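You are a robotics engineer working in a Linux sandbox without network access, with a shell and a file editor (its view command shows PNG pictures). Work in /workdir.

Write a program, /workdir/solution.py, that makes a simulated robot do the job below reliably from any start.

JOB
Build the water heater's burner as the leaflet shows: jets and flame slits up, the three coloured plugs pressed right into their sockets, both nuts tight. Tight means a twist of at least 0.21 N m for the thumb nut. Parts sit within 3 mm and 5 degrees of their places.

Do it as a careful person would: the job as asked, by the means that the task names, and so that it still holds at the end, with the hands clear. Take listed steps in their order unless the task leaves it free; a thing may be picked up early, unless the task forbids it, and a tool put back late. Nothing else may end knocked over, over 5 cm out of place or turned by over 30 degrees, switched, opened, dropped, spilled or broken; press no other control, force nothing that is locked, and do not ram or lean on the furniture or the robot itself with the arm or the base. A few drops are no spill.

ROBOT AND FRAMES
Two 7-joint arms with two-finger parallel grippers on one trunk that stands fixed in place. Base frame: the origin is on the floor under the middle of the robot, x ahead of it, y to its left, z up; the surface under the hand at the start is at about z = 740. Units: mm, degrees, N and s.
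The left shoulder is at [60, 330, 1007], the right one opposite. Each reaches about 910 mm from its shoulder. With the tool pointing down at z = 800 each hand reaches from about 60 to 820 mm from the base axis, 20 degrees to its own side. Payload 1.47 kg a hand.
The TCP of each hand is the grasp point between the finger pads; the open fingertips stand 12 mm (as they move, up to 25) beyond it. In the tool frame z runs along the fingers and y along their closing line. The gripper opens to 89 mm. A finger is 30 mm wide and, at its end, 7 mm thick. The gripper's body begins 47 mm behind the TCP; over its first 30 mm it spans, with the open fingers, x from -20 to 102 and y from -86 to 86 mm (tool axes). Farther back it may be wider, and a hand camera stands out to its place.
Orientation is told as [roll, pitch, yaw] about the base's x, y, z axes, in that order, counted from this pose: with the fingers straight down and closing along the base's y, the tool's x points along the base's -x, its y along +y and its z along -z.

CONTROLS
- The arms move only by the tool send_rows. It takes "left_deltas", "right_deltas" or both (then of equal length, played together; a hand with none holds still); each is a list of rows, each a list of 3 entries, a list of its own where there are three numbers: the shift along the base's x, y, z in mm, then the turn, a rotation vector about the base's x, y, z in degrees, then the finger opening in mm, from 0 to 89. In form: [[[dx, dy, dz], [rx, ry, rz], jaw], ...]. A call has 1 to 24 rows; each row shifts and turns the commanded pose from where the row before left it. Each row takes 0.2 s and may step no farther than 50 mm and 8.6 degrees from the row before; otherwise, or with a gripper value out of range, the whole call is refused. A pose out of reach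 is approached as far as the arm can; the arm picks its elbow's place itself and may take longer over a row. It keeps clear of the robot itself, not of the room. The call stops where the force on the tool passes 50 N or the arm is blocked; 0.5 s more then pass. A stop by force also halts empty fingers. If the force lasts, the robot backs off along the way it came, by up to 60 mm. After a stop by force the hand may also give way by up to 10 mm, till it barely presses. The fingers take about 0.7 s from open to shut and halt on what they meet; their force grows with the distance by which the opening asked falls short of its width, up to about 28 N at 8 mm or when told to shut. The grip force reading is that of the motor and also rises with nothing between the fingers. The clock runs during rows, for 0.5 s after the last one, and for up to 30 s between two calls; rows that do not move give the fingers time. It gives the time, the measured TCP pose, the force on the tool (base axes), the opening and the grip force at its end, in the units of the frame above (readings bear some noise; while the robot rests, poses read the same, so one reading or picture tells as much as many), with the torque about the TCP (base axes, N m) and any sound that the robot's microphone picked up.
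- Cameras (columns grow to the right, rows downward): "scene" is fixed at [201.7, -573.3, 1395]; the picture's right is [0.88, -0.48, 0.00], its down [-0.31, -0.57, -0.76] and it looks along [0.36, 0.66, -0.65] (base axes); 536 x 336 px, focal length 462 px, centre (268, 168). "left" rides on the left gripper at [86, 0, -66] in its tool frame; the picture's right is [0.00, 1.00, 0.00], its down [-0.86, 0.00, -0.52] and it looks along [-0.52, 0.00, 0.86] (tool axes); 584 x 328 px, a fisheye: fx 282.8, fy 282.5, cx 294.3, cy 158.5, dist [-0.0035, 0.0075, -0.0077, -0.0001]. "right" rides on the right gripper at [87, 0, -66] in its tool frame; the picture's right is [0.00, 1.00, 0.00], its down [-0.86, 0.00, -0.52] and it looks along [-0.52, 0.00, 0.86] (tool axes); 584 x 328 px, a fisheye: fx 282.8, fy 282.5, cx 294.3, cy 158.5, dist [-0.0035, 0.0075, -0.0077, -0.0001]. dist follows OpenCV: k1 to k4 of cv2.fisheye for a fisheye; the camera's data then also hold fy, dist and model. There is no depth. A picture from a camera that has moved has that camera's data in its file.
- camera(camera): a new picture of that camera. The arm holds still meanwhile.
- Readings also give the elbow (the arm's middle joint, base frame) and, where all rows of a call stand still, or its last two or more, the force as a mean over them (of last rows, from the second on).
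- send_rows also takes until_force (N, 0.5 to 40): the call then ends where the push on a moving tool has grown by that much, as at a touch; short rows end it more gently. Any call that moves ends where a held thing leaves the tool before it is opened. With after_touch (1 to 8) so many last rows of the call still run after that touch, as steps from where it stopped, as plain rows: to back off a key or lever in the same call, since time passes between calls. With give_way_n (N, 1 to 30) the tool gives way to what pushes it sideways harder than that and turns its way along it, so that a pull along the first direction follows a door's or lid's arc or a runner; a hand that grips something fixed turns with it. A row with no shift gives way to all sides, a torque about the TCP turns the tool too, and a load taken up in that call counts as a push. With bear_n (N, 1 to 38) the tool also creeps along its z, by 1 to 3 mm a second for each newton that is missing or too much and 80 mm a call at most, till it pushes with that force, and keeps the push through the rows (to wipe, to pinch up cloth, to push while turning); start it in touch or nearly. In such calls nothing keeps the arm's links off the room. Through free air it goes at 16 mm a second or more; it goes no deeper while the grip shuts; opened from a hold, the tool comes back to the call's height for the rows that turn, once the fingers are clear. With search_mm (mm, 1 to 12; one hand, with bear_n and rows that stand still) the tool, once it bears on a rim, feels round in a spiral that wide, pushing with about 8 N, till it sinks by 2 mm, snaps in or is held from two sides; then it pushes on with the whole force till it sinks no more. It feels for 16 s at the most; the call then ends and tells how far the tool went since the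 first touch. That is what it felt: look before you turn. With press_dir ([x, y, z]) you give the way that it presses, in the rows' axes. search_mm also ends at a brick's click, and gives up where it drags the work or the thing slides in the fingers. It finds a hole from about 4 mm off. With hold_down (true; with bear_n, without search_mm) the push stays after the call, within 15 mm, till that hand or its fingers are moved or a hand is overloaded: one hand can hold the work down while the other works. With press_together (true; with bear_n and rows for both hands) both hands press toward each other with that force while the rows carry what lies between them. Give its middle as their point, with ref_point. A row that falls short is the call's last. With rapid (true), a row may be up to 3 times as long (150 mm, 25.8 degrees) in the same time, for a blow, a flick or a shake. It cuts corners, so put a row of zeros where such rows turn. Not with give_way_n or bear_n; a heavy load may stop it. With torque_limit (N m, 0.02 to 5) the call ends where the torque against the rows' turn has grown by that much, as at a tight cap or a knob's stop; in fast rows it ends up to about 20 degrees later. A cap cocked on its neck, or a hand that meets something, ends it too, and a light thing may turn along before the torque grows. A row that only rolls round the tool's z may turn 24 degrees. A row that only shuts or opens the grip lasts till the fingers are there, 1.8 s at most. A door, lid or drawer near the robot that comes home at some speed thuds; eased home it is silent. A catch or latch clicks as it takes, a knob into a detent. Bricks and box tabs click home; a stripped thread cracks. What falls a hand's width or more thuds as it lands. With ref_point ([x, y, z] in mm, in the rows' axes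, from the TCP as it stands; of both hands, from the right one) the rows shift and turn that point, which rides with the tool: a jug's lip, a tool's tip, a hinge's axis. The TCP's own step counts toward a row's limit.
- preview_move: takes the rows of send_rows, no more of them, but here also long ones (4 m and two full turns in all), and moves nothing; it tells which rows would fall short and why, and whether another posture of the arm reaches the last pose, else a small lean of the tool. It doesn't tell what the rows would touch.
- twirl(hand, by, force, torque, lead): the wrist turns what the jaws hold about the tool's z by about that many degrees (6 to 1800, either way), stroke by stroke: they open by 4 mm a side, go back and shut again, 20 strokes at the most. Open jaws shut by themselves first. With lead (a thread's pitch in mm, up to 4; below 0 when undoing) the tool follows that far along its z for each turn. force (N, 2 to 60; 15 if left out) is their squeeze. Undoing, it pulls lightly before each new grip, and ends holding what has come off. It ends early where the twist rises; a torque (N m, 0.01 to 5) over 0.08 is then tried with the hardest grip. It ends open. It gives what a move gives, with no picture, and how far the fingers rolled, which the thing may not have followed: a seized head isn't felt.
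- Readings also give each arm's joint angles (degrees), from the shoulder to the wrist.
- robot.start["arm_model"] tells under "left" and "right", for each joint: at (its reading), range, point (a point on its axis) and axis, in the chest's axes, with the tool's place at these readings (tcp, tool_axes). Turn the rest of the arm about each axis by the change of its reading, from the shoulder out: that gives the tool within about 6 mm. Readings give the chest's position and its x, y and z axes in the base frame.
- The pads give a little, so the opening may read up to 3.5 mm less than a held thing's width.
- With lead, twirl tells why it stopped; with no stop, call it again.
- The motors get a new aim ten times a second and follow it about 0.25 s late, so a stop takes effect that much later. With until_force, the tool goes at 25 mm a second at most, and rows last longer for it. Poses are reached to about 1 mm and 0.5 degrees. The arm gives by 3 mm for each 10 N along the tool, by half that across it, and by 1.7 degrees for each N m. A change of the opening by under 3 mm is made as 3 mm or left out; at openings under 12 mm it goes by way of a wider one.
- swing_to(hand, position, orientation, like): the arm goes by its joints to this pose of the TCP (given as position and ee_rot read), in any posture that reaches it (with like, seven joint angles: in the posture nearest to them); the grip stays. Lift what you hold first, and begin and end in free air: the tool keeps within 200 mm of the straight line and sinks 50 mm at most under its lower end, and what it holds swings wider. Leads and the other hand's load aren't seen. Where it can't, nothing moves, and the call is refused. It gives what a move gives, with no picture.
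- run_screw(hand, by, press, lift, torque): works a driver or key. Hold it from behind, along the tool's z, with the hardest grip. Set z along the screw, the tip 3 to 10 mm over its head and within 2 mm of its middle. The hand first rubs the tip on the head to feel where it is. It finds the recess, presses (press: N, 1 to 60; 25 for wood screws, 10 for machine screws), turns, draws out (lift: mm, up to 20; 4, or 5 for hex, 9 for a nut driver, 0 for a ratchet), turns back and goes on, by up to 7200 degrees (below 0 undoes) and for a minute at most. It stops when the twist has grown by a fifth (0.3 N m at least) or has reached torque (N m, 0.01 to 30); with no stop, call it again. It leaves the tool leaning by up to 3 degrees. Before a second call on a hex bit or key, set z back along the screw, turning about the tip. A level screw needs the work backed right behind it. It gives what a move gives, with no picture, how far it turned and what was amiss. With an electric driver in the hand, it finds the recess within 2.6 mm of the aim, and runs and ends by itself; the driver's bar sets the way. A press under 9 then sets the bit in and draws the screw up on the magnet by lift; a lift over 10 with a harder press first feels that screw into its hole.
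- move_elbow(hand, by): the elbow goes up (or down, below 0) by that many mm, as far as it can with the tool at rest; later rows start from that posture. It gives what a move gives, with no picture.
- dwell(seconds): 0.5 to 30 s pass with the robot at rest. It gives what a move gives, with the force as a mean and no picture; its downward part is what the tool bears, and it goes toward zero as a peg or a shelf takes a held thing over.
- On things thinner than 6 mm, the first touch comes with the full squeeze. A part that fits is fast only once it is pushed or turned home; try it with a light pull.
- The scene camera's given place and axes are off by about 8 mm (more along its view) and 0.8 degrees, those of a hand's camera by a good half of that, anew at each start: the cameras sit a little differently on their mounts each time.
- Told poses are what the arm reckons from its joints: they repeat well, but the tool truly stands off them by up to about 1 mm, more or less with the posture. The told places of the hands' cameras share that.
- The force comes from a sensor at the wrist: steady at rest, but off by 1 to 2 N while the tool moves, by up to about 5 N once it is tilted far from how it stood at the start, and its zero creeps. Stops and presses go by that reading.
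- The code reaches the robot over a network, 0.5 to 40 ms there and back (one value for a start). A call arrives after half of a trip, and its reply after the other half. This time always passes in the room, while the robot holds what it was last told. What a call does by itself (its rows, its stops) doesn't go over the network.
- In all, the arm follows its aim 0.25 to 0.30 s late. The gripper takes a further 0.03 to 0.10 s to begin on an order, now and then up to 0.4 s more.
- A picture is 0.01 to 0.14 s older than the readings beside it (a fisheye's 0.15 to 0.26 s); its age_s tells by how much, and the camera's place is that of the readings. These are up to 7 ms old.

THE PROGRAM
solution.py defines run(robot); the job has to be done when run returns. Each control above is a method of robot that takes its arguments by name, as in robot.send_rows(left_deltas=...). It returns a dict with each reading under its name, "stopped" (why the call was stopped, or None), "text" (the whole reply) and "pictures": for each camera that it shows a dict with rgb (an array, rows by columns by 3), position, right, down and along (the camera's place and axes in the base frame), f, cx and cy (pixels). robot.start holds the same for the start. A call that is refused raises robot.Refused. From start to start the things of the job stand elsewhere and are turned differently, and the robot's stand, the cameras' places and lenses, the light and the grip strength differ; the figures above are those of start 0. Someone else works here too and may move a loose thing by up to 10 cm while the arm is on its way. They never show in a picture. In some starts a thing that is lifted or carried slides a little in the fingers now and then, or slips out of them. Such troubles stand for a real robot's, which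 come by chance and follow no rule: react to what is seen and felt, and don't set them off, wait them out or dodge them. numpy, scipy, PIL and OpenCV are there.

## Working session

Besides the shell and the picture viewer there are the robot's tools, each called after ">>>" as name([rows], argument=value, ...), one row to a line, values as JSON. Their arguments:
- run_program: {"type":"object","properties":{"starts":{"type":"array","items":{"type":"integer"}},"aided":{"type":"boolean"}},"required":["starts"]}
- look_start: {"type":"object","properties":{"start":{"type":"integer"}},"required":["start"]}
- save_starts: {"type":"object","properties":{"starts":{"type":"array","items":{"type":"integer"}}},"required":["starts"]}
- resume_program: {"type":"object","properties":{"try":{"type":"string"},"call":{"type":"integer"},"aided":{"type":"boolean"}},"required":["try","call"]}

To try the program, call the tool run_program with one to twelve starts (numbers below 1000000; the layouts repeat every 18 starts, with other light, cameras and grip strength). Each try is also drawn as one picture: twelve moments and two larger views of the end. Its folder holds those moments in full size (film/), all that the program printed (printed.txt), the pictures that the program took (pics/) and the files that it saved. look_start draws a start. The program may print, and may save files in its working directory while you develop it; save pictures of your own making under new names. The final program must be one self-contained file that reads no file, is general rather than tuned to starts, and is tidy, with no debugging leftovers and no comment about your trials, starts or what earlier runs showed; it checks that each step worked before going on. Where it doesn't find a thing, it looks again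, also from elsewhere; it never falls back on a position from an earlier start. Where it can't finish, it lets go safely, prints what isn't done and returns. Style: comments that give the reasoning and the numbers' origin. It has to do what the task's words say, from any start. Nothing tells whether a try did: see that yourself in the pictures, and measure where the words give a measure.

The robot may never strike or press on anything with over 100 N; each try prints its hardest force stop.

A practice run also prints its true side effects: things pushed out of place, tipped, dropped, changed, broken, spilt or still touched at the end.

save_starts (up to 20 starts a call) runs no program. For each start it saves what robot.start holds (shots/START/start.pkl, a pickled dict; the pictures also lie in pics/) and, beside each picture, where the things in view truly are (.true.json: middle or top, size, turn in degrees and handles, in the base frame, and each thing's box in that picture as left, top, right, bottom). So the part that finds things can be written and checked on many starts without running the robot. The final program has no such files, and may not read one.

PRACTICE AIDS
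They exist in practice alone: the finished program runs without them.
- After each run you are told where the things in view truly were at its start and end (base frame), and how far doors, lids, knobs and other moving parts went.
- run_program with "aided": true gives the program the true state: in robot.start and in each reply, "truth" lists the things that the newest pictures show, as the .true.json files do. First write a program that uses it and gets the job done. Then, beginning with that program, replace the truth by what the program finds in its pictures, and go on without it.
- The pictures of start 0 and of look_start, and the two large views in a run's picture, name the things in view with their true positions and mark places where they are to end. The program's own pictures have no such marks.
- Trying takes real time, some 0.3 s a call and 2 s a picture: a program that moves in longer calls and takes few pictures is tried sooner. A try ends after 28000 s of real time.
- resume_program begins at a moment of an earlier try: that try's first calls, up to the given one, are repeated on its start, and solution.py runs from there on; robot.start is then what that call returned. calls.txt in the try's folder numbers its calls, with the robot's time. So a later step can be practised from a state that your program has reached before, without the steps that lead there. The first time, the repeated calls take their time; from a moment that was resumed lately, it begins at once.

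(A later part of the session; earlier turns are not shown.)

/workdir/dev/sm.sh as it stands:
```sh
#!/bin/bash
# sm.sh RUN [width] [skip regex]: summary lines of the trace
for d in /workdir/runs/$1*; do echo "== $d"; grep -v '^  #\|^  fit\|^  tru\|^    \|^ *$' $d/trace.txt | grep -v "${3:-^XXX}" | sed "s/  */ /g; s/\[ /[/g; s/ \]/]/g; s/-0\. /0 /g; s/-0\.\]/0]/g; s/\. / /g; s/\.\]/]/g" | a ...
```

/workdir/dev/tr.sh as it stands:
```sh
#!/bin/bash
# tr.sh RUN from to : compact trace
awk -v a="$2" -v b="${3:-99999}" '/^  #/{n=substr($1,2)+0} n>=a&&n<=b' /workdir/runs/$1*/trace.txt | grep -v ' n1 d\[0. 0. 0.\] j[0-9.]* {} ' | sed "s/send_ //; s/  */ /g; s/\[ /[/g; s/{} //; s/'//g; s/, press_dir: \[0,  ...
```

>>> run_program(starts=[7,8,10,12,14,15], aided=true)

```text
start 7: the program ran to its end; ended at 1453 s after 855 calls; force stops 0; side effects: none; picture: runs/028_start7/film.png
truly, at the start (base frame, mm): burner frame middle [525.0, 51.0, 794.0], turned -85.0 degrees; jet manifold middle [657.0, 77.0, 753.0], turned -78.0 degrees; burner bar middle [521.0, 296.0, 775.0], turned -117.0 degrees; burner bar middle [506.0, 265.0, 775.0], turned -117.0 degrees; burner bar middle [490.0, 235.0, 775.0], turned -117.0 degrees; burner bar middle [480.0, -154.0, 775.0], turned -91.0 degrees; burner bar middle [479.0, -188.0, 775.0], turned -91.0 degrees; burner bar middle [479.0, -222.0, 775.0], turned -91.0 degrees; clamp strap middle [734.0, 54.0, 756.0], turned -89.0 degrees; thumb nut middle [730.0, 253.0, 747.0], turned 88.0 degrees; thumb nut middle [605.0, 255.0, 747.0], turned 87.0 degrees; pilot nozzle middle [731.0, -123.0, 747.0], turned -53.0 degrees; spark plug middle [748.0, -215.0, 747.0], turned -38.0 degrees; flame probe middle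 [625.0, -244.0, 747.0], turned 4.0 degrees; filter housing middle [503.0, -300.0, 793.0], turned 90.0 degrees; slotted block middle [479.0, -188.0, 751.0], turned -91.0 degrees
truly, at the end (base frame, mm): burner frame middle [525.0, 51.0, 794.0], turned -85.0 degrees; jet manifold middle [543.0, 53.0, 757.0], turned 95.0 degrees; burner bar middle [551.0, 334.0, 746.0], turned -124.0 degrees; burner bar middle [547.0, 8.0, 799.0], turned -85.0 degrees; burner bar middle [544.0, 38.0, 799.0], turned -85.0 degrees; burner bar middle [536.0, 128.0, 799.0], turned -85.0 degrees; burner bar middle [538.0, 98.0, 799.0], turned -85.0 degrees; burner bar middle [542.0, 67.0, 799.0], turned -85.0 degrees; clamp strap middle [734.0, 54.0, 756.0], turned -89.0 degrees; thumb nut middle [730.0, 253.0, 747.0], turned 88.0 degrees; thumb nut middle [605.0, 255.0, 747.0], turned 87.0 degrees; pilot nozzle middle [464.0, 46.0, 807.0], turned -94.0 degrees; spark plug middle [460.0, 86.0, 807.0], turned 119.0 degrees; flame probe middle [467.0, 6.0, 807.0], turned 137.0 degrees; pepper pot middle [338.0, 415.0, 769.0], turned 90.0 degrees; cruet handle middle [543.0, 575.0, 826.0], turned 90.0 degrees
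bar 6: the hand was stopped on its way (dropped on purpose)
bar 6: there is no way to take the part
bar 6: there is no way to take the part
bar 6: there is no way to take the part
bar 6: there is no way to take the part
bar 6: there is no way to take the part
Stopped: there is no way to take the part. Not done: bar 6, clamp strap, thumb nut 1, thumb nut 2
real s 1422

start 8: the program ran to its end; ended at 2462 s after 1379 calls; force stops 0; side effects: none; picture: runs/028_start8/film.png
truly, at the start (base frame, mm): burner frame middle [469.0, -94.0, 794.0], turned -173.0 degrees; jet manifold middle [644.0, -32.0, 753.0], turned -87.0 degrees; burner bar middle [465.0, 229.0, 775.0], turned -84.0 degrees; burner bar middle [469.0, 196.0, 775.0], turned -84.0 degrees; burner bar middle [472.0, 162.0, 775.0], turned -84.0 degrees; burner bar middle [547.0, -259.0, 775.0], turned -92.0 degrees; burner bar middle [546.0, -293.0, 775.0], turned -92.0 degrees; burner bar middle [545.0, -327.0, 775.0], turned -92.0 degrees; clamp strap middle [734.0, -39.0, 756.0], turned -94.0 degrees; thumb nut middle [674.0, 182.0, 747.0], turned -30.0 degrees; thumb nut middle [589.0, 109.0, 747.0], turned 90.0 degrees; pilot nozzle middle [464.0, -232.0, 747.0], turned -79.0 degrees; spark plug middle [676.0, -187.0, 747.0], turned -73.0 degrees; flame probe middle [721.0, -264.0, 747.0], turned 149.0 degrees; slotted block middle [469.0, 196.0, 751.0], turned -84.0 degrees; vinegar bottle middle [448.0, 310.0, 793.0], turned -90.0 degrees
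truly, at the end (base frame, mm): burner frame middle [469.0, -93.0, 794.0], turned -173.0 degrees; jet manifold middle [471.0, -111.0, 757.0], turned 7.0 degrees; burner bar middle [486.0, -109.0, 799.0], turned -173.0 degrees; burner bar middle [516.0, -106.0, 799.0], turned -173.0 degrees; burner bar middle [546.0, -102.0, 799.0], turned -173.0 degrees; burner bar middle [457.0, -113.0, 799.0], turned 7.0 degrees; burner bar middle [427.0, -117.0, 799.0], turned 7.0 degrees; burner bar middle [397.0, -121.0, 799.0], turned -172.0 degrees; clamp strap middle [471.0, -112.0, 832.0], turned 7.0 degrees; thumb nut middle [584.0, -96.0, 843.0], turned -139.0 degrees; pilot nozzle middle [462.0, -33.0, 807.0], turned 54.0 degrees; spark plug middle [501.0, -27.0, 807.0], turned 118.0 degrees; flame probe middle [422.0, -38.0, 807.0], turned 89.0 degrees; cruet handle middle [543.0, 475.0, 826.0], turned 90.0 degrees; cruet stand middle [398.0, 475.0, 756.0], turned -90.0 degrees; resin cartridge middle [503.0, -479.0, 787.0], turned 90.0 degrees
jet manifold: the hand was stopped on its way (dropped on purpose)
thumb nut 1: the hand was stopped on its way (dropped on purpose)
thumb nut 2: the part is not to be seen
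thumb nut 2: the part is not to be seen
thumb nut 2: there is no way to take the part
thumb nut 2: the part is not to be seen
thumb nut 2: the part is not to be seen
thumb nut 2: the part is not to be seen
Stopped: the part is not to be seen. Not done: thumb nut 2
real s 1949

start 10: the program ran to its end; ended at 2158 s after 1189 calls; force stops 0; side effects: none; picture: runs/028_start10/film.png
truly, at the start (base frame, mm): burner frame middle [605.0, -50.0, 794.0], turned -90.0 degrees; jet manifold middle [744.0, -48.0, 753.0], turned -85.0 degrees; burner bar middle [540.0, 191.0, 775.0], turned -119.0 degrees; burner bar middle [523.0, 161.0, 775.0], turned -119.0 degrees; burner bar middle [507.0, 131.0, 775.0], turned -119.0 degrees; burner bar middle [573.0, -214.0, 775.0], turned -91.0 degrees; burner bar middle [573.0, -248.0, 775.0], turned -91.0 degrees; burner bar middle [572.0, -282.0, 775.0], turned -91.0 degrees; clamp strap middle [800.0, -26.0, 756.0], turned -91.0 degrees; thumb nut middle [755.0, 199.0, 747.0], turned 145.0 degrees; thumb nut middle [706.0, 126.0, 747.0], turned -127.0 degrees; pilot nozzle middle [485.0, -67.0, 747.0], turned 21.0 degrees; spark plug middle [662.0, -324.0, 747.0], turned -90.0 degrees; flame probe middle [610.0, -345.0, 747.0], turned 89.0 degrees; filter housing middle [553.0, -400.0, 793.0], turned 90.0 degrees; slotted block middle [573.0, -248.0, 751.0], turned -91.0 degrees
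truly, at the end (base frame, mm): burner frame middle [605.0, -48.0, 794.0], turned -90.0 degrees; jet manifold middle [622.0, -49.0, 757.0], turned -90.0 degrees; burner bar middle [622.0, -33.0, 799.0], turned -90.0 degrees; burner bar middle [623.0, -3.0, 799.0], turned -90.0 degrees; burner bar middle [623.0, 27.0, 799.0], turned -90.0 degrees; burner bar middle [622.0, -63.0, 799.0], turned -90.0 degrees; burner bar middle [622.0, -93.0, 799.0], turned -90.0 degrees; burner bar middle [622.0, -123.0, 799.0], turned -91.0 degrees; clamp strap middle [623.0, -48.0, 832.0], turned 89.0 degrees; thumb nut middle [622.0, -161.0, 843.0], turned 83.0 degrees; thumb nut middle [623.0, 65.0, 843.0], turned -159.0 degrees; pilot nozzle middle [544.0, -48.0, 807.0], turned -95.0 degrees; spark plug middle [544.0, -8.0, 807.0], turned 74.0 degrees; flame probe middle [543.0, -88.0, 807.0], turned -21.0 degrees; cruet stand middle [448.0, 475.0, 756.0], turned -90.0 degrees; cruet handle middle [593.0, 475.0, 826.0], turned 90.0 degrees
white plug: the part did not come up (dropped on purpose)
red plug: the part has slipped out of the fingers
thumb nut 1: the hand was stopped on its way (dropped on purpose)
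thumb nut 2: the hand was stopped on its way (dropped on purpose)
thumb nut 2: the fingers did not close on the part
The burner is built.
real s 1839

start 12: the program ran to its end; ended at 1910 s after 1042 calls; force stops 0; side effects: none; picture: runs/028_start12/film.png
truly, at the start (base frame, mm): burner frame middle [555.0, 50.0, 794.0], turned -90.0 degrees; jet manifold middle [682.0, 54.0, 753.0], turned -89.0 degrees; burner bar middle [539.0, 297.0, 775.0], turned -101.0 degrees; burner bar middle [532.0, 263.0, 775.0], turned -101.0 degrees; burner bar middle [526.0, 230.0, 775.0], turned -101.0 degrees; burner bar middle [527.0, -116.0, 775.0], turned -96.0 degrees; burner bar middle [523.0, -150.0, 775.0], turned -96.0 degrees; burner bar middle [520.0, -184.0, 775.0], turned -96.0 degrees; clamp strap middle [739.0, 72.0, 756.0], turned -88.0 degrees; thumb nut middle [710.0, 290.0, 747.0], turned -73.0 degrees; thumb nut middle [637.0, 264.0, 747.0], turned 80.0 degrees; pilot nozzle middle [384.0, -27.0, 747.0], turned -46.0 degrees; spark plug middle [757.0, -92.0, 748.0], turned 159.0 degrees; flame probe middle [714.0, -210.0, 747.0], turned 31.0 degrees; slotted block middle [523.0, -150.0, 751.0], turned -96.0 degrees; filter housing middle [503.0, -300.0, 793.0], turned 90.0 degrees
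truly, at the end (base frame, mm): burner frame middle [555.0, 50.0, 794.0], turned -90.0 degrees; jet manifold middle [573.0, 51.0, 757.0], turned -90.0 degrees; burner bar middle [539.0, 297.0, 775.0], turned -101.0 degrees; burner bar middle [532.0, 263.0, 775.0], turned -101.0 degrees; burner bar middle [526.0, 230.0, 775.0], turned -101.0 degrees; burner bar middle [527.0, -116.0, 775.0], turned -96.0 degrees; burner bar middle [523.0, -150.0, 775.0], turned -96.0 degrees; burner bar middle [520.0, -184.0, 775.0], turned -96.0 degrees; clamp strap middle [740.0, 72.0, 756.0], turned -88.0 degrees; thumb nut middle [710.0, 290.0, 747.0], turned -73.0 degrees; thumb nut middle [637.0, 264.0, 747.0], turned 80.0 degrees; pilot nozzle middle [229.0, 64.0, 748.0], turned 1.0 degrees; spark plug middle [494.0, 90.0, 807.0], turned -104.0 degrees; flame probe middle [714.0, -210.0, 747.0], turned 31.0 degrees; pepper pot middle [338.0, 415.0, 769.0], turned 90.0 degrees; cruet handle middle [543.0, 575.0, 826.0], turned 90.0 degrees
jet manifold: the hand was stopped on its way (dropped on purpose)
jet manifold: the part did not come up (stopped in row 7 (left hand): the held thing left the tool; the commanded pose is now the measured one)
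white plug: the part did not come up (dropped on purpose)
blue plug: the hand was stopped above the burner (dropped on purpose)
blue plug: the part is not to be seen
blue plug: the part is not to be seen
blue plug: the part is not to be seen
blue plug: the part is not to be seen
blue plug: the part is not to be seen
Stopped: the part is not to be seen. Not done: blue plug, red plug, bar 1, bar 2, bar 3, bar 4, bar 5, bar 6, clamp strap, thumb nut 1, thumb nut 2
real s 1850

start 14: the program ran to its end; ended at 2718 s after 1423 calls; force stops 0; side effects: none; picture: runs/028_start14/film.png
truly, at the start (base frame, mm): burner frame middle [555.0, -50.0, 794.0], turned -90.0 degrees; jet manifold middle [673.0, -49.0, 753.0], turned -94.0 degrees; burner bar middle [415.0, 189.0, 775.0], turned -105.0 degrees; burner bar middle [406.0, 156.0, 775.0], turned -105.0 degrees; burner bar middle [398.0, 123.0, 775.0], turned -105.0 degrees; burner bar middle [532.0, -262.0, 775.0], turned -74.0 degrees; burner bar middle [541.0, -295.0, 775.0], turned -74.0 degrees; burner bar middle [551.0, -327.0, 775.0], turned -74.0 degrees; clamp strap middle [741.0, 2.0, 756.0], turned -89.0 degrees; thumb nut middle [512.0, 204.0, 747.0], turned 85.0 degrees; thumb nut middle [602.0, 116.0, 747.0], turned 104.0 degrees; pilot nozzle middle [370.0, -54.0, 747.0], turned -122.0 degrees; spark plug middle [705.0, -239.0, 747.0], turned 62.0 degrees; flame probe middle [390.0, -276.0, 747.0], turned 125.0 degrees; vinegar bottle middle [448.0, 310.0, 793.0], turned -90.0 degrees; slotted block middle [406.0, 156.0, 751.0], turned -105.0 degrees
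truly, at the end (base frame, mm): burner frame middle [551.0, -52.0, 794.0], turned -92.0 degrees; jet manifold middle [568.0, -53.0, 757.0], turned 88.0 degrees; burner bar middle [569.0, -37.0, 799.0], turned -92.0 degrees; burner bar middle [571.0, -7.0, 799.0], turned -92.0 degrees; burner bar middle [572.0, 23.0, 799.0], turned -92.0 degrees; burner bar middle [568.0, -67.0, 799.0], turned -92.0 degrees; burner bar middle [567.0, -97.0, 799.0], turned -92.0 degrees; burner bar middle [567.0, -128.0, 799.0], turned -92.0 degrees; clamp strap middle [569.0, -52.0, 832.0], turned -92.0 degrees; thumb nut middle [565.0, -165.0, 843.0], turned -43.0 degrees; thumb nut middle [573.0, 60.0, 843.0], turned 86.0 degrees; pilot nozzle middle [490.0, -50.0, 807.0], turned -170.0 degrees; spark plug middle [491.0, -10.0, 807.0], turned -59.0 degrees; flame probe middle [489.0, -90.0, 807.0], turned 156.0 degrees; cruet handle middle [543.0, 475.0, 826.0], turned 90.0 degrees; cruet stand middle [398.0, 475.0, 756.0], turned -90.0 degrees
white plug: the hand was stopped on its way (dropped on purpose)
white plug: the fingers met something on their way down
bar 3: the hand was stopped above the burner (dropped on purpose)
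thumb nut 2: the hand was stopped above the burner (dropped on purpose)
thumb nut 2: the part did not come up (stopped in row 2 (right hand): the force on the tool changed by as much as was asked; the commanded pose now lies on the row's line, as far along as the tool got)
thumb nut 2: the part did not come up (stopped in row 3 (right hand): the force on the tool changed by as much as was asked; the commanded pose now lies on the row's line, as far along as the tool got)
thumb nut 2: the part did not come up (stopped in row 3 (right hand): the force on the tool changed by as much as was asked; the commanded pose now lies on the row's line, as far along as the tool got)
The burner is built.
real s 2398

start 15: the program ran to its end; ended at 2746 s after 1539 calls; force stops 0; side effects: none; picture: runs/028_start15/film.png
truly, at the start (base frame, mm): burner frame middle [555.0, 50.0, 794.0], turned -90.0 degrees; jet manifold middle [371.0, 39.0, 753.0], turned -104.0 degrees; burner bar middle [557.0, 293.0, 775.0], turned -81.0 degrees; burner bar middle [562.0, 259.0, 775.0], turned -81.0 degrees; burner bar middle [567.0, 226.0, 775.0], turned -81.0 degrees; burner bar middle [539.0, -121.0, 775.0], turned -87.0 degrees; burner bar middle [541.0, -155.0, 775.0], turned -87.0 degrees; burner bar middle [542.0, -188.0, 775.0], turned -87.0 degrees; clamp strap middle [740.0, 37.0, 756.0], turned -90.0 degrees; thumb nut middle [733.0, 214.0, 747.0], turned 128.0 degrees; thumb nut middle [674.0, 212.0, 747.0], turned -42.0 degrees; pilot nozzle middle [680.0, 94.0, 747.0], turned 25.0 degrees; spark plug middle [683.0, -102.0, 747.0], turned -46.0 degrees; flame probe middle [384.0, -219.0, 747.0], turned 41.0 degrees; filter housing middle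 [593.0, -300.0, 793.0], turned 90.0 degrees; filter housing middle [503.0, -300.0, 793.0], turned 90.0 degrees
truly, at the end (base frame, mm): burner frame middle [555.0, 50.0, 794.0], turned -90.0 degrees; jet manifold middle [573.0, 50.0, 757.0], turned 90.0 degrees; burner bar middle [573.0, -25.0, 799.0], turned -90.0 degrees; burner bar middle [573.0, 5.0, 799.0], turned -90.0 degrees; burner bar middle [573.0, 35.0, 799.0], turned -90.0 degrees; burner bar middle [572.0, 125.0, 799.0], turned 90.0 degrees; burner bar middle [573.0, 95.0, 799.0], turned 90.0 degrees; burner bar middle [573.0, 66.0, 800.0], turned -90.0 degrees; clamp strap middle [578.0, 50.0, 810.0], turned 174.0 degrees; thumb nut middle [733.0, 214.0, 747.0], turned 128.0 degrees; thumb nut middle [674.0, 212.0, 747.0], turned -42.0 degrees; pilot nozzle middle [494.0, 49.0, 807.0], turned -122.0 degrees; spark plug middle [494.0, 90.0, 807.0], turned 142.0 degrees; flame probe middle [494.0, 10.0, 807.0], turned 153.0 degrees; pepper pot middle [338.0, 415.0, 769.0], turned 90.0 degrees; cruet handle middle [543.0, 575.0, 826.0], turned 90.0 degrees
jet manifold: the part did not come up (stopped in row 11 (left hand): the held thing left the tool; the commanded pose is now the measured one)
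white plug: the hand was stopped on its way (dropped on purpose)
red plug: the fingers did not close on the part
bar 3: the hand was stopped on its way (dropped on purpose)
clamp strap: the hand was stopped on its way (dropped on purpose)
clamp strap: there is no way to take the part
clamp strap: there is no way to take the part
clamp strap: there is no way to take the part
clamp strap: there is no way to take the part
clamp strap: there is no way to take the part
Stopped: there is no way to take the part. Not done: clamp strap, thumb nut 1, thumb nut 2
real s 2464
```

```bash
cd /workdir && for s in 7 8 12; do dev/sm.sh 028_start$s 1100 "held\|touch\|confirm\|pick \|survey" | grep "==\|DROP\|seek\|TRUE\|: " | cut -c1-900 | head -9; done
```

```text
== /workdir/runs/028_start7
bar 6 | plan L 12 0 True 0 v482 | DROP at [521 294 925] v494
bar 6: the hand was stopped on its way (dropped on purpose) | stock [('bar', [790, -474, 748])] v555 | seek [552 334.1 745.1] [552.2 334.2 745] 90 0.54 v569 | TRUE [551.0, 334.0, 746.0] 90 [740.0, 752.0] off 1.2 up [0.0, 1.0, 0.0] in frame [-281 33 6] v569
bar 6: there is no way to take the part | stock [('bar', [796, 30, 748])] v626 | seek [552.1 334 745.2] [552.1 334.2 745] 91 0.47 v640 | TRUE [551.0, 334.0, 746.0] 90 [740.0, 752.0] off 1.1 up [0.0, 1.0, 0.0] in frame [-281 33 6] v640
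bar 6: there is no way to take the part | stock [('bar', [601, -568, 748])] v697 | seek [551.9 334.1 745.3] [552.1 334.2 745.2] 91 0.5 v711 | TRUE [551.0, 334.0, 746.0] 90 [740.0, 752.0] off 1.1 up [0.0, 1.0, 0.0] in frame [-281 33 6] v711
bar 6: there is no way to take the part | stock [('bar', [790, -437, 748])] v768 | seek [552 334.2 744.4] [552.2 334.2 745.1] 90 0.54 v782 | TRUE [551.0, 334.0, 746.0] 90 [740.0, 752.0] off 1.2 up [0.0, 1.0, 0.0] in frame [-281 33 6] v782
bar 6: there is no way to take the part | stock [('bar', [796, 30, 748])] v839 | seek [552.2 334 745.3] [552.1 334 745.2] 90 0.5 v853 | TRUE [551.0, 334.0, 746.0] 90 [740.0, 752.0] off 1.1 up [0.0, 1.0, 0.0] in frame [-281 33 6] v853
bar 6: there is no way to take the part
Stopped: there is no way to take the part Not done: bar 6, clamp strap, thumb nut 1, thumb nut 2
== /workdir/runs/028_start8
jet manifold | plan L 18 0 True 15 v84 | DROP at [597 -62 910] v98
jet manifold: the hand was stopped on its way (dropped on purpose) | stock [('manifold', [624, -49, 740])] v159 | seek [624.1 -48.9 753.5] [623.9 -48.5 752.9] 1 0.61 v172 | TRUE [624.0, -48.0, 753.0] 0 [740.0, 766.0] off 0.5 up [0.0, 0.0, 1.0] in frame [-160 -45 13] v172 | plan R 18 0 True 0 v172
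thumb nut 1 | plan R 28 0 True 0 v628 | DROP at [583 -90 911] v641
thumb nut 1: the hand was stopped on its way (dropped on purpose) | stock [('nut', [674, 181, 740])] v703 | seek [408.1 -115.6 777.1] [410.3 -116 772.3] 107 0.04 v716 | seek [566.7 -260.8 755] [569.9 -261.5 751.6] 89 0.08 v731 | seek [541.7 -258.2 763.1] [530.1 -256.4 752.7] 63 0.11 v746 | seek [435.4 -102.2 813.4] [439.4 -108.4 806.6] 73 0.02 v761 | TRUE [545.0, -72.0, 757.0] 90 [739.0, 775.0] off 140.5 up [-0.0, -0.0, 1.0] in frame [-114 -9 151] v761 | plan L 28 0 True 0 v761 | turned 2164.0 True v784
thumb nut 2: the part is not to be seen | stock [] v856 | seek [474.2 -114.1 773.4] [473.9 -114.3 773.7] 77 0.1 v869 | seek [443.2 -116.2 773.2] [441.1 -118.3 780] 82 0.09 v884 | seek [582.8 -467.7 749.4] [584.5 -465.1 755.3] 85 0.19 v899 | seek [573.9 -588.5 756.9] [580.3 -576.7 755.2] 69 0.16 v914
thumb nut 2: the part is not to be seen | stock [] v971 | seek [557.1 -75.4 787.7] [566.9 -83.4 786.1] 91 0.11 v984 | seek [551.7 -78.5 761.9] [553 -78.9 764.9] 91 0.21 v999 | seek [554.1 -80.1 775.2] [556.9 -80.1 774.1] 115 0.14 v1014 | seek [521 -292.3 756.1] [521 -292.2 752.7] 78 0.09 v1029 | TRUE [546.0, -71.0, 757.0] 90 [739.0, 775.0] off 13.1 up [-1.0, -0.04, -0.03] in frame [-85 -22 25] v1029
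thumb nut 2: there is no way to take the part | stock [] v1087 | seek [550.9 -77.8 762.2] [550.5 -77.1 758.9] 93 0.16 v1100 | seek [413.1 -115.3 777.9] [413.9 -115.5 774.8] 113 0.04 v1115 | seek [435 -93.2 815.2] [437.3 -105.5 799] 92 0.03 v1130 | seek [432.6 -94.7 844] [422.1 -85.8 839.1] 89 0.03 v1145 | TRUE [546.0, -71.0, 757.0] 90 [739.0, 775.0] off 13.1 up [-1.0, -0.04, -0.03] in frame [-85 -22 25] v1145
thumb nut 2: the part is not to be seen | stock [] v1203 | seek [443.2 -112.2 773] [443.1 -112.2 773.9] 84 0.08 v1216 | seek [552.6 -77.6 763.7] [552.4 -78.6 763] 91 0.14 v1231 | seek [586.2 -473.8 745.9] [585.2 -475.1 744.1] 2 0.19 v1246 | seek [443.4 -141.9 832.7] [444.9 -140.7 831.4] 80 0.05 v1260 | TRUE [546.0, -71.0, 757.0] 90 [739.0, 775.0] off 13.1 up [-1.0, -0.04, -0.03] in frame [-85 -22 25] v1260
== /workdir/runs/028_start12
jet manifold | plan L 18 0 True 15 v83 | DROP at [643 50 870] v98
jet manifold: the hand was stopped on its way (dropped on purpose) | stock [('manifold', [694, 94, 740])] v159 | seek [694.2 94 753.6] [693.9 94.2 752.4] 1 0.56 v173 | TRUE [694.0, 94.0, 753.0] 0 [740.0, 766.0] off 0.3 up [0.0, 0.0, 1.0] in frame [-44 121 13] v173 | plan L 18 0 True 15 v173 | stock [('manifold', [694, 94, 740])] v243 | seek [694.2 93.8 754.3] [694.2 93.7 752.8] 0 0.54 v257 | TRUE [694.0, 94.0, 753.0] 0 [740.0, 766.0] off 0.4 up [0.0, 0.0, 1.0] in frame [-43 121 13] v257 | plan L 18 0 True 0 v257
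white plug | plan R 15.0 0 False 23 v293 | DROP at [758 -93 806] v300
white plug: the part did not come up (dropped on purpose) | stock [('white', [766, -91, 748])] v363 | seek [750.1 -91.1 749] [750 -91.6 748.8] 89 0.61 v376 | TRUE [749.0, -92.0, 748.0] 90 [740.0, 756.0] off 1.2 up [-1.0, 0.0, 0.0] in frame [142 176 8] v376 | plan L 15.0 0 True 50 v376
blue plug | plan R 15.0 0 True 40 v400 | DROP at [471 53 873] v454
blue plug: the hand was stopped above the burner (dropped on purpose) | stock [] v517 | seek [570 126.2 794.4] [566.7 131.8 791.2] 33 0.04 v531 | seek [562.6 -33 857.2] [567.4 -40.2 861.5] 110 0.05 v545 | seek [554.2 4.5 770.9] [553.5 4.4 764.3] 111 0.03 v561 | seek [560.8 118.6 766.5] [561.2 118.5 769] 113 0.03 v576 | TRUE [229.0, 64.0, 748.0] 90 [737.0, 758.0] off 291.2 up [0.0, 0.0, 1.0] in frame [1 -80 128] v576
blue plug: the part is not to be seen | stock [] v633 | seek [555.6 114.9 771.4] [555.2 114.9 775.5] 82 0.03 v647 | seek [567.7 116.2 778.1] [572.3 124.5 779.9] 90 0.03 v662 | seek [573.4 104.9 792.1] [570.3 114.8 785.6] 116 0.03 v677 | seek [569.6 -31.4 848.9] [569.7 -27.6 849.5] 100 0.06 v691 | TRUE [229.0, 64.0, 748.0] 90 [737.0, 758.0] off 291.2 up [0.0, 0.0, 1.0] in frame [1 -80 128] v691
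blue plug: the part is not to be seen | stock [] v749 | seek [553.5 -17.1 763.9] [554.3 -17.8 770.1] 91 0.05 v762 | seek [574.8 -20 799.8] [556.4 -10.3 788.9] 41 0.05 v777 | seek [583.9 -0.2 782.8] [580.2 -1.5 784] 111 0.04 v792 | seek [573.7 66.8 793.8] [568.7 71.4 783.4] 133 0.03 v808 | TRUE [229.0, 64.0, 748.0] 90 [737.0, 758.0] off 291.2 up [0.0, 0.0, 1.0] in frame [1 -80 128] v808
```

```bash
cd /workdir && for f in runs/0[12]*/trace.txt; do awk -v f=$(basename $(dirname $f)) '/^ *$/{next} /^(jet|white|blue|red|bar|clamp|thumb)/{st=$0} /left the tool/ && /^  #/{print f, st, "|", $0}' $f; done | sed "s/send_ //; s/  */ /g; s/\[ /[/g; s/T\[.*\] w/w/; s/; the comm.*//" | cut -c1-220; grep -l "slipped out" runs/0[12]*/trace.txt
```

```text
022_start2 jet manifold | #93 r n4 d[0.1 -0.2 50.3] j0.0 {} -> p[666. -42.4 822.4] F[0.7 -0.2 -0.3] w0.0 the held thing left the tool
023_start4 thumb nut 2 | #558 r n10 d[3.4 -203.4 95.6] j0.0 {} -> p[617. -43.6 890.6] F[-0.3 0. -0.3] w0.0 the held thing left the tool
025_start11 thumb nut 2: the nut did not run down its stud | #709 l n21 d[99.9 166.2 -100.1] j0.0 {} -> p[601.3 -9.8 893.3] F[0. 0.6 -0.5] w0.0 the held thing left the tool
025_start17 blue plug | #191 r n11 d[-0.4 0.6 50.7] j0.0 {'until_force': 20} -> p[400.4 -331.6 815.8] F[-0.1 0.2 -0.4] w0.0 the held thing left the tool
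025_start17 thumb nut 1 | #612 l n1 d[0. 0. 0.] j0.0 {} -> p[530.6 -2.3 914.8] F[-0.2 -0.2 -0.5] w0.0 the held thing left the tool
025_start17 thumb nut 2 | #718 l n11 d[-228.1 -138. 0.2] j0.0 {} -> p[553.8 99.3 849.3] F[-0.3 -0.3 -0.6] w0.0 the held thing left the tool
026_start5 jet manifold | #96 r n10 d[0.1 -0.3 49.6] j0.0 {'until_force': 6.0} -> p[679.4 -81.3 798.6] F[0.6 0.1 0.6] w0.0 the held thing left the tool
027_start1 thumb nut 1 | #773 l n10 d[-0.1 -0.3 49.8] j0.0 {'until_force': 6.0} -> p[713.4 59.1 790.4] F[0.3 0.7 0. ] w0.0 the held thing left the tool
027_start2 bar 2 | #520 l n11 d[-0.3 0.3 51.2] j0.0 {'until_force': 6.0} -> p[543.7 92.8 844. ] F[0. -0.3 -0.3] w0.0 the held thing left the tool
027_start5 bar 4 | #485 l n1 d[0. 0. 0.] j0.0 {} -> p[445.5 151.1 865.5] F[0. -0.2 -0.5] w0.0 the held thing left the tool
028_start12 jet manifold: the hand was stopped on its way (dropped on purpose) | #185 l n11 d[-0. 0.6 50.3] j0.0 {'until_force': 6.0} -> p[696.5 82.5 802.7] F[-0.2 -0.2 0.6] w0.0 the held thing left the tool
028_start15 jet manifold | #97 l n11 d[0.3 0.7 51.2] j0.0 {'until_force': 6.0} -> p[374. 50.9 824.5] F[-0.1 -0.3 -0.4] w0.0 the held thing left the tool
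runs/027_start5/trace.txt
runs/028_start10/trace.txt
```

```bash
cd /workdir && for s in 10 14 15; do dev/sm.sh 028_start$s 1100 "held\|touch\|confirm\|survey" | grep "==\|DROP\|seek\|TRUE\|: " | cut -c1-800 | head -12 | sed 's/(stopped in.*got)//'; done
```

```text
== /workdir/runs/028_start10
white plug | plan R 15.0 0 False 10 v121 | pick [-0.6 0.1 0] 0.9 0.53 v127 | DROP at [663 -328 819] v127
white plug: the part did not come up (dropped on purpose) | stock [('white', [664, -340, 748])] v190 | seek [664 -324.5 748] [663.7 -324.4 748.3] 90 0.58 v203 | TRUE [663.0, -325.0, 748.0] 90 [737.0, 758.0] off 1.1 up [-1.0, 0.0, 0.0] in frame [275 40 8] v203 | plan R 15.0 0 False 16 v203 | pick [-0.2 0.4 0] 0.3 0.56 v212 | plan R 15.0 0 True 50 v223 | pick [-1.3 -0.7 0] 6.9 0.54 v235
red plug | plan R 15.0 0 False 10 v324 | pick [-0.4 -0.9 0] 0.7 0.44 v363 | DROP at [391 -150 782] v373
red plug: the part has slipped out of the fingers | stock [('red', [378, -183, 748])] v434 | seek [391.8 -175.2 747] [391.7 -175.3 748.2] 90 0.61 v447 | TRUE [390.0, -176.0, 748.0] 90 [738.0, 757.0] off 1.9 up [-1.0, 0.0, 0.0] in frame [126 -231 8] v447 | plan L 15.0 0 True 50 v447 | pick [-0.7 -0.9 0] 0.1 0.44 v457
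thumb nut 1 | plan L 28 0 True 0 v788 | pick [-0.3 -0.8 0] 0.8 0.4 v795 | DROP at [683 108 866] v801
thumb nut 1: the hand was stopped on its way (dropped on purpose) | stock [('nut', [690, 113, 740]), ('nut', [756, 198, 740])] v862 | seek [689.5 113.4 746.9] [689.4 112.3 746.6] 1 0.59 v876 | TRUE [689.0, 113.0, 747.0] 0 [740.0, 754.0] off 0.8 up [0.0, 0.0, 1.0] in frame [-162 66 7] v876 | plan L 28 0 True 0 v876 | pick [0.2 0.3 0] 0.2 0.33 v884 | turned 2190.0 True v898
thumb nut 2 | plan L 28 0 False 15 v898 | pick [-0.3 -0.8 0] 0.5 0.56 v931 | DROP at [667 192 850] v937
thumb nut 2: the hand was stopped on its way (dropped on purpose) | stock [('nut', [696, 198, 740])] v999 | seek [696.2 197.7 746.1] [696.2 197 746.5] 1 0.61 v1013 | TRUE [696.0, 198.0, 747.0] 0 [740.0, 754.0] off 1.1 up [0.0, 0.0, 1.0] in frame [-246 71 7] v1013 | plan L 28 0 False 0 v1013 | pick [-0.3 0 0] 0.3 0.48 v1021 | plan R 28 0 True 0 v1032 | pick [2.2 2.2 0] 0.1 0.66 v1047
thumb nut 2: the fingers did not close on the part | stock [('nut', [317, -29, 740])] v1107 | seek [317.4 -28.7 746.4] [317.1 -28.5 747.7] 1 0.75 v1120 | TRUE [316.0, -29.0, 747.0] 0 [740.0, 754.0] off 1.2 up [0.0, 0.0, 1.0] in frame [-18 -306 7] v1120 | plan R 28 0 True 0 v1120 | pick [-0.2 -0.1 0] 0.1 0.64 v1129 | turned 2179.0 True v1143
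== /workdir/runs/028_start14
white plug | plan R 15.0 0 True 40 v118 | pick [1.3 -0.2 0] 1.6 0.56 v125 | DROP at [505 -31 911] v131
white plug: the hand was stopped on its way (dropped on purpose) | stock [] v193 | seek [593.9 -26.4 773.1] [596.3 -29.1 768.6] 134 0.3 v206 | seek [605.8 -14.9 801.2] [601.9 -17.2 794.9] 54 0.15 v221 | seek [556.7 -0.1 768.3] [555.7 3.6 764.9] 123 0.07 v236 | seek [549.4 -52.6 759.3] [547.7 -56.7 761.8] 116 0.11 v251 | TRUE [599.0, -29.0, 768.0] 141 [739.0, 797.0] off 2.8 up [-0.72, 0.0, -0.69] in frame [-21 25 29] v251 | plan R 15.0 0 False 12 v251 | pick [-0.9 0.2 0] 2.7 0.44 v261
white plug: the fingers met something on their way down | stock [] v320 | seek [594.5 -28.9 768.1] [595.9 -29.3 767.8] 90 0.19 v333 | seek [588.5 -22.2 776.7] [592.2 -27.2 773.4] 121 0.25 v348 | seek [805.6 -110.1 767.3] [805.8 -107.6 768.8] 60 0.07 v363 | seek [802.5 25.1 765.3] [803.3 25.1 762] 76 0.06 v379 | TRUE [599.0, -29.0, 768.0] 141 [739.0, 797.0] off 8.9 up [-0.86, -0.01, -0.52] in frame [-23 20 33] v379 | plan R 15.0 0 False 5 v379 | pick [2.5 -1 0] 4.2 0.21 v387 | plan R 15.0 0 True 50 v398 | pick [-7.1 -0.9 0] 3.4 0.4 v409
bar 3 | plan R 12 0 True 0 v674 | pick [-0.5 2 0] 0.2 0.41 v682 | DROP at [570 -35 877] v692
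bar 3: the hand was stopped above the burner (dropped on purpose) | stock [('bar', [540, -294, 748]), ('bar', [530, -263, 748]), ('bar', [549, -326, 748])] v754 | seek [569.9 -34.8 807.4] [569.8 -34.4 809.4] 0 0.34 v767 | seek [573.4 -34.5 817.9] [569.7 -34.2 812.5] 3 0.33 v782 | seek [562 -6.3 853.5] [564.3 -7.9 852.4] 8 0.2 v797 | seek [552.2 -34.9 803.9] [552.3 -34.6 798.4] 2 0.17 v812 | TRUE [571.0, -34.0, 799.0] 0 [772.0, 827.0] off 10.4 up [-0.0, 0.01, 1.0] in frame [-15 0 69] v812 | plan L 12 0 True 0 v812 | pick [3.1 -0.5 0] 0.0 0.34 v821
thumb nut 2 | plan R 28 0 True 0 v1012 | pick [0.3 -0.2 0] 0.1 0.56 v1033 | DROP at [570 -162 902] v1043
thumb nut 2: the hand was stopped above the burner (dropped on purpose) | stock [] v1104 | seek [569.6 -162 849] [569.7 -162 848.5] 0 0.5 v1117 | TRUE [571.0, -162.0, 849.0] 0 [842.0, 856.0] off 1.4 up [-0.0, -0.01, 1.0] in frame [113 1 108] v1117 | plan R 28 0 True 0 v1117 | pick [0.2 0.3 0] 0.9 0.59 v1126
thumb nut 2: the part did not come up  | stock [] v1194 | seek [567.5 -162.5 848.4] [567.8 -162.9 848.7] 1 0.55 v1207 | TRUE [569.0, -163.0, 849.0] 0 [842.0, 856.0] off 1.2 up [-0.01, -0.02, 1.0] in frame [113 0 109] v1207 | plan R 28 0 True 1 v1207 | pick [0.2 0.3 0] 0.4 0.5 v1216
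thumb nut 2: the part did not come up  | stock [] v1281 | seek [567.5 -163 848.7] [568.1 -163.2 848.8] 2 0.55 v1294 | TRUE [569.0, -163.0, 849.0] 0 [842.0, 856.0] off 0.9 up [-0.0, -0.03, 1.0] in frame [113 1 109] v1294 | plan R 28 0 True 2 v1294 | pick [-0.8 0.4 0] 0.3 0.56 v1304
thumb nut 2: the part did not come up  | stock [] v1373 | seek [566 -164 849.1] [566.2 -163.8 848.7] 2 0.54 v1386 | TRUE [567.0, -164.0, 849.0] 0 [842.0, 856.0] off 0.8 up [-0.01, -0.03, 1.0] in frame [113 1 109] v1386 | plan R 28 0 True 2 v1386 | pick [-0.2 0 0] 0.2 0.54 v1395 | turned 2183.0 True v1409
== /workdir/runs/028_start15
jet manifold | plan L 18 0 True 15 v84 | pick [0 0.6 0] 0.0 0.5 v93 | stock [('manifold', [368, 43, 740])] v155 | seek [367.7 42.7 752] [367.4 44.1 753] 0 0.59 v169 | TRUE [367.0, 44.0, 753.0] 0 [740.0, 766.0] off 0.4 up [0.0, 0.0, 1.0] in frame [5 -206 13] v169 | plan R 18 0 True 0 v169 | pick [-0.5 -0.4 0] 0.2 0.53 v177
white plug | plan R 15.0 0 False 6 v204 | pick [-0.6 -0.1 0] 0.2 0.45 v211 | DROP at [684 -115 880] v217
white plug: the hand was stopped on its way (dropped on purpose) | stock [('white', [712, -73, 752])] v280 | seek [704.2 -59.7 748] [703.7 -59.3 747.9] 90 0.58 v293 | TRUE [704.0, -59.0, 748.0] 90 [738.0, 757.0] off 0.7 up [-1.0, 0.0, 0.0] in frame [109 130 8] v293 | plan R 15.0 0 False 7 v293 | pick [0.5 0.8 0] 0.1 0.52 v302 | plan R 15.0 0 True 50 v313 | pick [1.8 0.2 0] 0.2 0.5 v325
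red plug: the fingers did not close on the part | stock [('red', [446, -285, 748])] v513 | plan R 15.0 0 False 35 v513 | pick [-1.4 1 0] 0.5 0.47 v521 | plan L 15.0 0 True 50 v531 | pick [0 0.1 0] 4.2 0.23 v546
bar 3 | plan R 12 0 True 0 v660 | pick [-0.7 0.7 0] 0.0 0.45 v667 | DROP at [570 27 936] v673
bar 3: the hand was stopped on its way (dropped on purpose) | stock [('bar', [562, 258, 748]), ('bar', [567, 225, 748]), ('bar', [557, 292, 748]), ('bar', [599, -566, 748])] v734 | seek [525.4 32.9 778.8] [525.4 34.4 775.3] 5 0.14 v749 | seek [525.2 17.3 778.7] [523.8 24 769.8] 4 0.16 v764 | seek [562.9 -32.1 813.2] [558.6 -37 810.2] 31 0.28 v778 | seek [734.6 0.9 788.8] [732.7 1.2 788.7] 2 0.13 v794 | TRUE [558.0, -36.0, 810.0] 30 [758.0, 861.0] off 1.2 up [-0.51, -0.01, 0.86] in frame [86 -15 70] v794 | plan R 12 0 True 31 v794 | pick [0.7 0.8 0] 0.1 0.56 v802
clamp strap | plan L 22 0 True 15 v941 | pick [-0.4 3.6 0] 0.0 0.46 v947 | DROP at [610 55 940] v953
clamp strap: the hand was stopped on its way (dropped on purpose) | stock [] v1014 | seek [578.1 49.6 811.2] [577.9 50 810.2] 89 0.38 v1028 | seek [581.4 49 824.5] [581.6 48.2 829.4] 80 0.26 v1043 | seek [545.4 52.3 832.4] [552 51.3 834.7] 100 0.22 v1058 | seek [586.7 2.8 836.7] [592.5 3.6 838.6] 92 0.13 v1073 | TRUE [578.0, 50.0, 810.0] 89 [776.0, 845.0] off 0.2 up [-0.19, 0.98, 0.02] in frame [-1 5 70] v1073
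clamp strap: there is no way to take the part | stock [] v1130 | seek [577.9 49.4 810.9] [577.9 49.9 810.1] 89 0.39 v1144 | seek [546.7 52.7 816.6] [578 49.9 809.7] 89 0.38 v1159 | seek [580.7 49.5 832] [580.6 49.7 832.3] 90 0.25 v1174 | seek [565.7 51 825.6] [567.5 50.4 823.9] 89 0.24 v1189 | TRUE [578.0, 50.0, 810.0] 89 [776.0, 845.0] off 0.1 up [-0.19, 0.98, 0.02] in frame [-1 5 70] v1189
clamp strap: there is no way to take the part | stock [] v1246 | seek [577.9 49.3 809.8] [577.9 50 810.1] 89 0.3 v1260 | seek [582.1 52.5 838.8] [581.4 49.8 832.9] 26 0.14 v1275 | seek [553.1 57.1 838.5] [559.6 55.3 837] 88 0.18 v1290 | seek [572.3 70.7 843.2] [570.1 72 841.1] 88 0.15 v1305 | TRUE [578.0, 50.0, 810.0] 89 [776.0, 845.0] off 0.1 up [-0.19, 0.98, 0.02] in frame [-1 5 70] v1305
clamp strap: there is no way to take the part | stock [] v1362 | seek [578.3 49.5 811] [577.9 50 809.9] 91 0.37 v1376 | seek [579.7 49.1 825.4] [582.9 48.8 826.6] 78 0.24 v1391 | seek [503.4 56.9 825.7] [500.9 57.7 825] 89 0.21 v1406 | seek [784.4 35.7 755.3] [784.9 33.7 754.5] 83 0.18 v1421 | TRUE [578.0, 50.0, 810.0] 89 [776.0, 845.0] off 0.1 up [0.19, 0.98, -0.02] in frame [-1 5 70] v1421
```

```bash
cd /workdir && dev/tr.sh 025_start17 596 614 200; echo; dev/tr.sh 025_start17 706 719 200; echo; dev/tr.sh 023_start4 548 559 200; cat dev/slides.py
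```

```text
 #597 r n18 d[-245.6 -444.5 196.6] j30.1 -> p[281. -519.1 1098.4] F[0. 0.5 -0.8] T[-0.08, 0.01, 0.0] w30.4 q[-74 -39 22 126 13 91 -17]
 #598 r swing n0 d j {hand: right, position: [280.0, -520.0, 1100.0], orientation: [0.0, 0.0, 140.0], like: [-40.81508387488159, -35, 0, 127, 0, 89, 0]} -> p[280.6 -520. 1099.3] F[0.1 0.5 -0.9] T[-0.0
 #599 l n19 d[309.7 -447.3 -237.1] j51.0 -> p[590. 73.1 862. ] F[-0.2 -0.3 -0.5] T[0.02, -0.04, 0.01] w51.3 q[2 31 28 95 -17 57 -53]
 #602 l n3 d[55.2 -1.1 -43.9] j51.0 -> p[644.6 72.5 818.8] F[-0.2 -0.1 -0.6] T[0.02, -0.04, 0.01] w51.3 
 pick [0.6 -0.9 -0.1] 0.4 0.63 v604
 #605 l n1 d[0.8 -1. -20.7] j51.0 -> p[646.1 71.3 798.1] F[-0.1 -0.3 -0.3] T[0.02, -0.03, 0.0] w51.3 
 #606 l n10 d[-0.6 0.3 -30. ] j51.0 {until_force: 5} -> p[644.6 71.7 767.6] F[-0.2 -0.1 -0.5] T[0.02, -0.04, 0.0] w51.3 
 #607 l n3 d[0. 0. 0.] j0.0 -> p[644.9 71.6 768.1] F[-0.4 -0.3 -0.2] T[-0.01, -0.07, 0.01] w26.0 
 #608 l n11 d[0.6 0. 50. ] j0.0 {until_force: 20} -> p[645.3 71. 817.3] F[-0.4 -0.1 -1.4] T[0.02, -0.07, 0.01] w26.0 
 tru thumb nut in tool [-1. -0.5 21.3] size [28.0, 28.0, 14.0]
 held [0.2 0.2 0.3] 0.61 [0.1 0.2 0.5] 0.4 0.61 v610
 #611 l n5 d[-114.8 -73.6 96.9] j0.0 -> p[530.3 -2.2 914.5] F[-0.2 -0.1 -0.8] T[0.01, -0.05, 0.01] w22.1 
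 heard: thud
 tru burner bar in tool [38.6 0.8 115.9] size [12.0, 110.0, 55.0]
 held [0. -0. 0.] 0.0 [-0. 0.1 -6.9] 25.4 0.16 v613
 SLID [-0. 0.1 -6.9] 25.4 0.0 0.16 v613
 fit check_frame frame v[613] match 0.67 moved [-0. -0.8 -0.4] rot [-0.1 -0.2 -0.2] at [522.4 -115.5 739.6]
 #614 l n6 d[-0.2 -9.7 -28.3] j0.0 {until_force: 10} -> p[530.9 -11.5 886.7] F[-0.3 0. -0.6] T[0.03, -0.06, -0.02] w0.0 

 #706 l n4 d[13.5 12.7 -8.6] j51.0 -> p[631.4 85. 863.1] F[-0.3 -0.3 -0.6] T[0.03, -0.05, 0.0] w51.3 
 #709 l n3 d[-14.8 53.1 -44.9] j51.0 -> p[616.4 138.7 817.9] F[-0.1 0. -0.7] T[0.0, -0.02, 0.01] w51.3 
 pick [1.3 -0.1 -0. ] 0.5 0.66 v711
 #712 l n1 d[1.7 -0.2 -20.6] j51.0 -> p[617.8 138.1 797.6] F[-0.1 0.1 -0.5] T[-0.01, -0.03, 0.01] w51.3 
 #713 l n10 d[0.1 -0.2 -29.5] j51.0 {until_force: 5} -> p[618. 137.7 768.4] F[-0.3 -0.1 -0.5] T[0.01, -0.06, 0.01] w51.3 
 #714 l n3 d[0. 0. 0.] j0.0 -> p[618.2 137.7 768.7] F[-0.4 -0.1 -0.5] T[0.01, -0.07, 0.01] w26.0 
 #715 l n10 d[-0.3 0.2 49.4] j0.0 {until_force: 20} -> p[617.9 138.1 817.6] F[-0.3 -0.2 -1.1] T[0.03, -0.05, 0.01] w26.0 
 tru thumb nut in tool [-0.1 -0.1 21.9] size [28.0, 28.0, 14.0]
 held [-0.1 -0. -0.1] 0.6 [-0.1 -0. -0.2] -0.1 0.61 v717
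 #718 l n11 d[-228.1 -138. 0.2] j0.0 -> p[553.8 99.3 849.3] F[-0.3 -0.3 -0.6] T[0.03, -0.05, 0.01] w0.0 the held thing left the tool; the commanded pose is now the measured one
 heard: thud
thumb nut 2: the hand was stopped on its way (stopped in row 4 (left hand): the held thing left the tool; the commanded pose is now the measured one)
 #719 l n3 d[0. 0. 0.] j0.0 -> p[553.8 99.3 849.3] F[-0.3 -0.1 -0.5] T[0.01, -0.05, 0.01] w0.0 

 #549 r n3 d[38.7 39.7 -45.6] j51.0 -> p[616. 86. 817.5] F[-0.4 0.1 -0.7] T[-0.02, -0.07, -0.02] w50.6 
 pick [-0.6 0.5 0.5] 0.6 0.67 0.72 v551
 #552 r n1 d[-1.1 0.6 -19.9] j51.0 -> p[615.5 86.8 797.3] F[-0.3 -0.3 0. ] T[0.03, -0.07, -0.01] w50.6 
 #553 r n10 d[-0.4 -0.1 -29.2] j51.0 {until_force: 5} -> p[615.4 86.8 768.7] F[-0.2 -0.1 0. ] T[0.01, -0.06, -0.01] w50.6 
 #554 r n3 d[0. 0. 0.] j0.0 -> p[615.3 86.9 768.7] F[-0.4 0.1 0.2] T[-0.01, -0.09, -0.01] w27.5 
 #555 r n4 d[-0.2 -0.2 49.4] j0.0 -> p[615. 87.5 818.6] F[-0.1 0.1 -0.5] T[-0.01, -0.03, -0.01] w27.5 
 tru thumb nut in tool [1. -0.2 21.5] size [28.0, 28.0, 14.0]
 held [-0.1 0.1 0.5] 0.65 [-0.3 0.1 0.6] 0.5 0.66 v557
 #558 r n10 d[3.4 -203.4 95.6] j0.0 -> p[617. -43.6 890.6] F[-0.3 0. -0.3] T[0.0, -0.06, 0.0] w0.0 the held thing left the tool; the commanded pose is now the measured one
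 heard: thud
thumb nut 2: the hand was stopped on its way (stopped in row 7 (right hand): the held thing left the tool; the
 #559 r n3 d[0. 0. 0.] j0.0 -> p[617. -43.4 890.7] F[-0.1 0.1 0.2] T[0.0, -0.03, 0.0] w0.0 
import sys,glob,re,numpy as np
np.set_printoptions(precision=1,suppress=True)
for d in sorted(sum([glob.glob(f'/workdir/runs/{a}*') for a in sys.argv[1:]],[])):
    groups=[];n=0
    for l in open(d+'/trace.txt'):
        if l.startswith('  #'): n=int(l.split()[0][1:])
        if l.startswith('   pick'): groups.append([])
        m=re.match(r'  tru (.*) in tool \[(.*?)\]',l)
        if m and groups: groups[-1].append((n,m[1],np.array(m[2].split(),float)))
        if 'left the tool' in l and l.startswith('  #'): print(d[14:],'SLIP',groups[-1][0][1] if groups[-1] else '',l[:90].strip())
    for g in groups:
        g=[x for x in g if x[1]==g[0][1]]
        if g and np.abs(np.array([x[2] for x in g])-g[0][2]).max()>1.9: print(d[14:],g[0][1],' '.join(f"#{x[0]}{x[2]}" for x in g))
```

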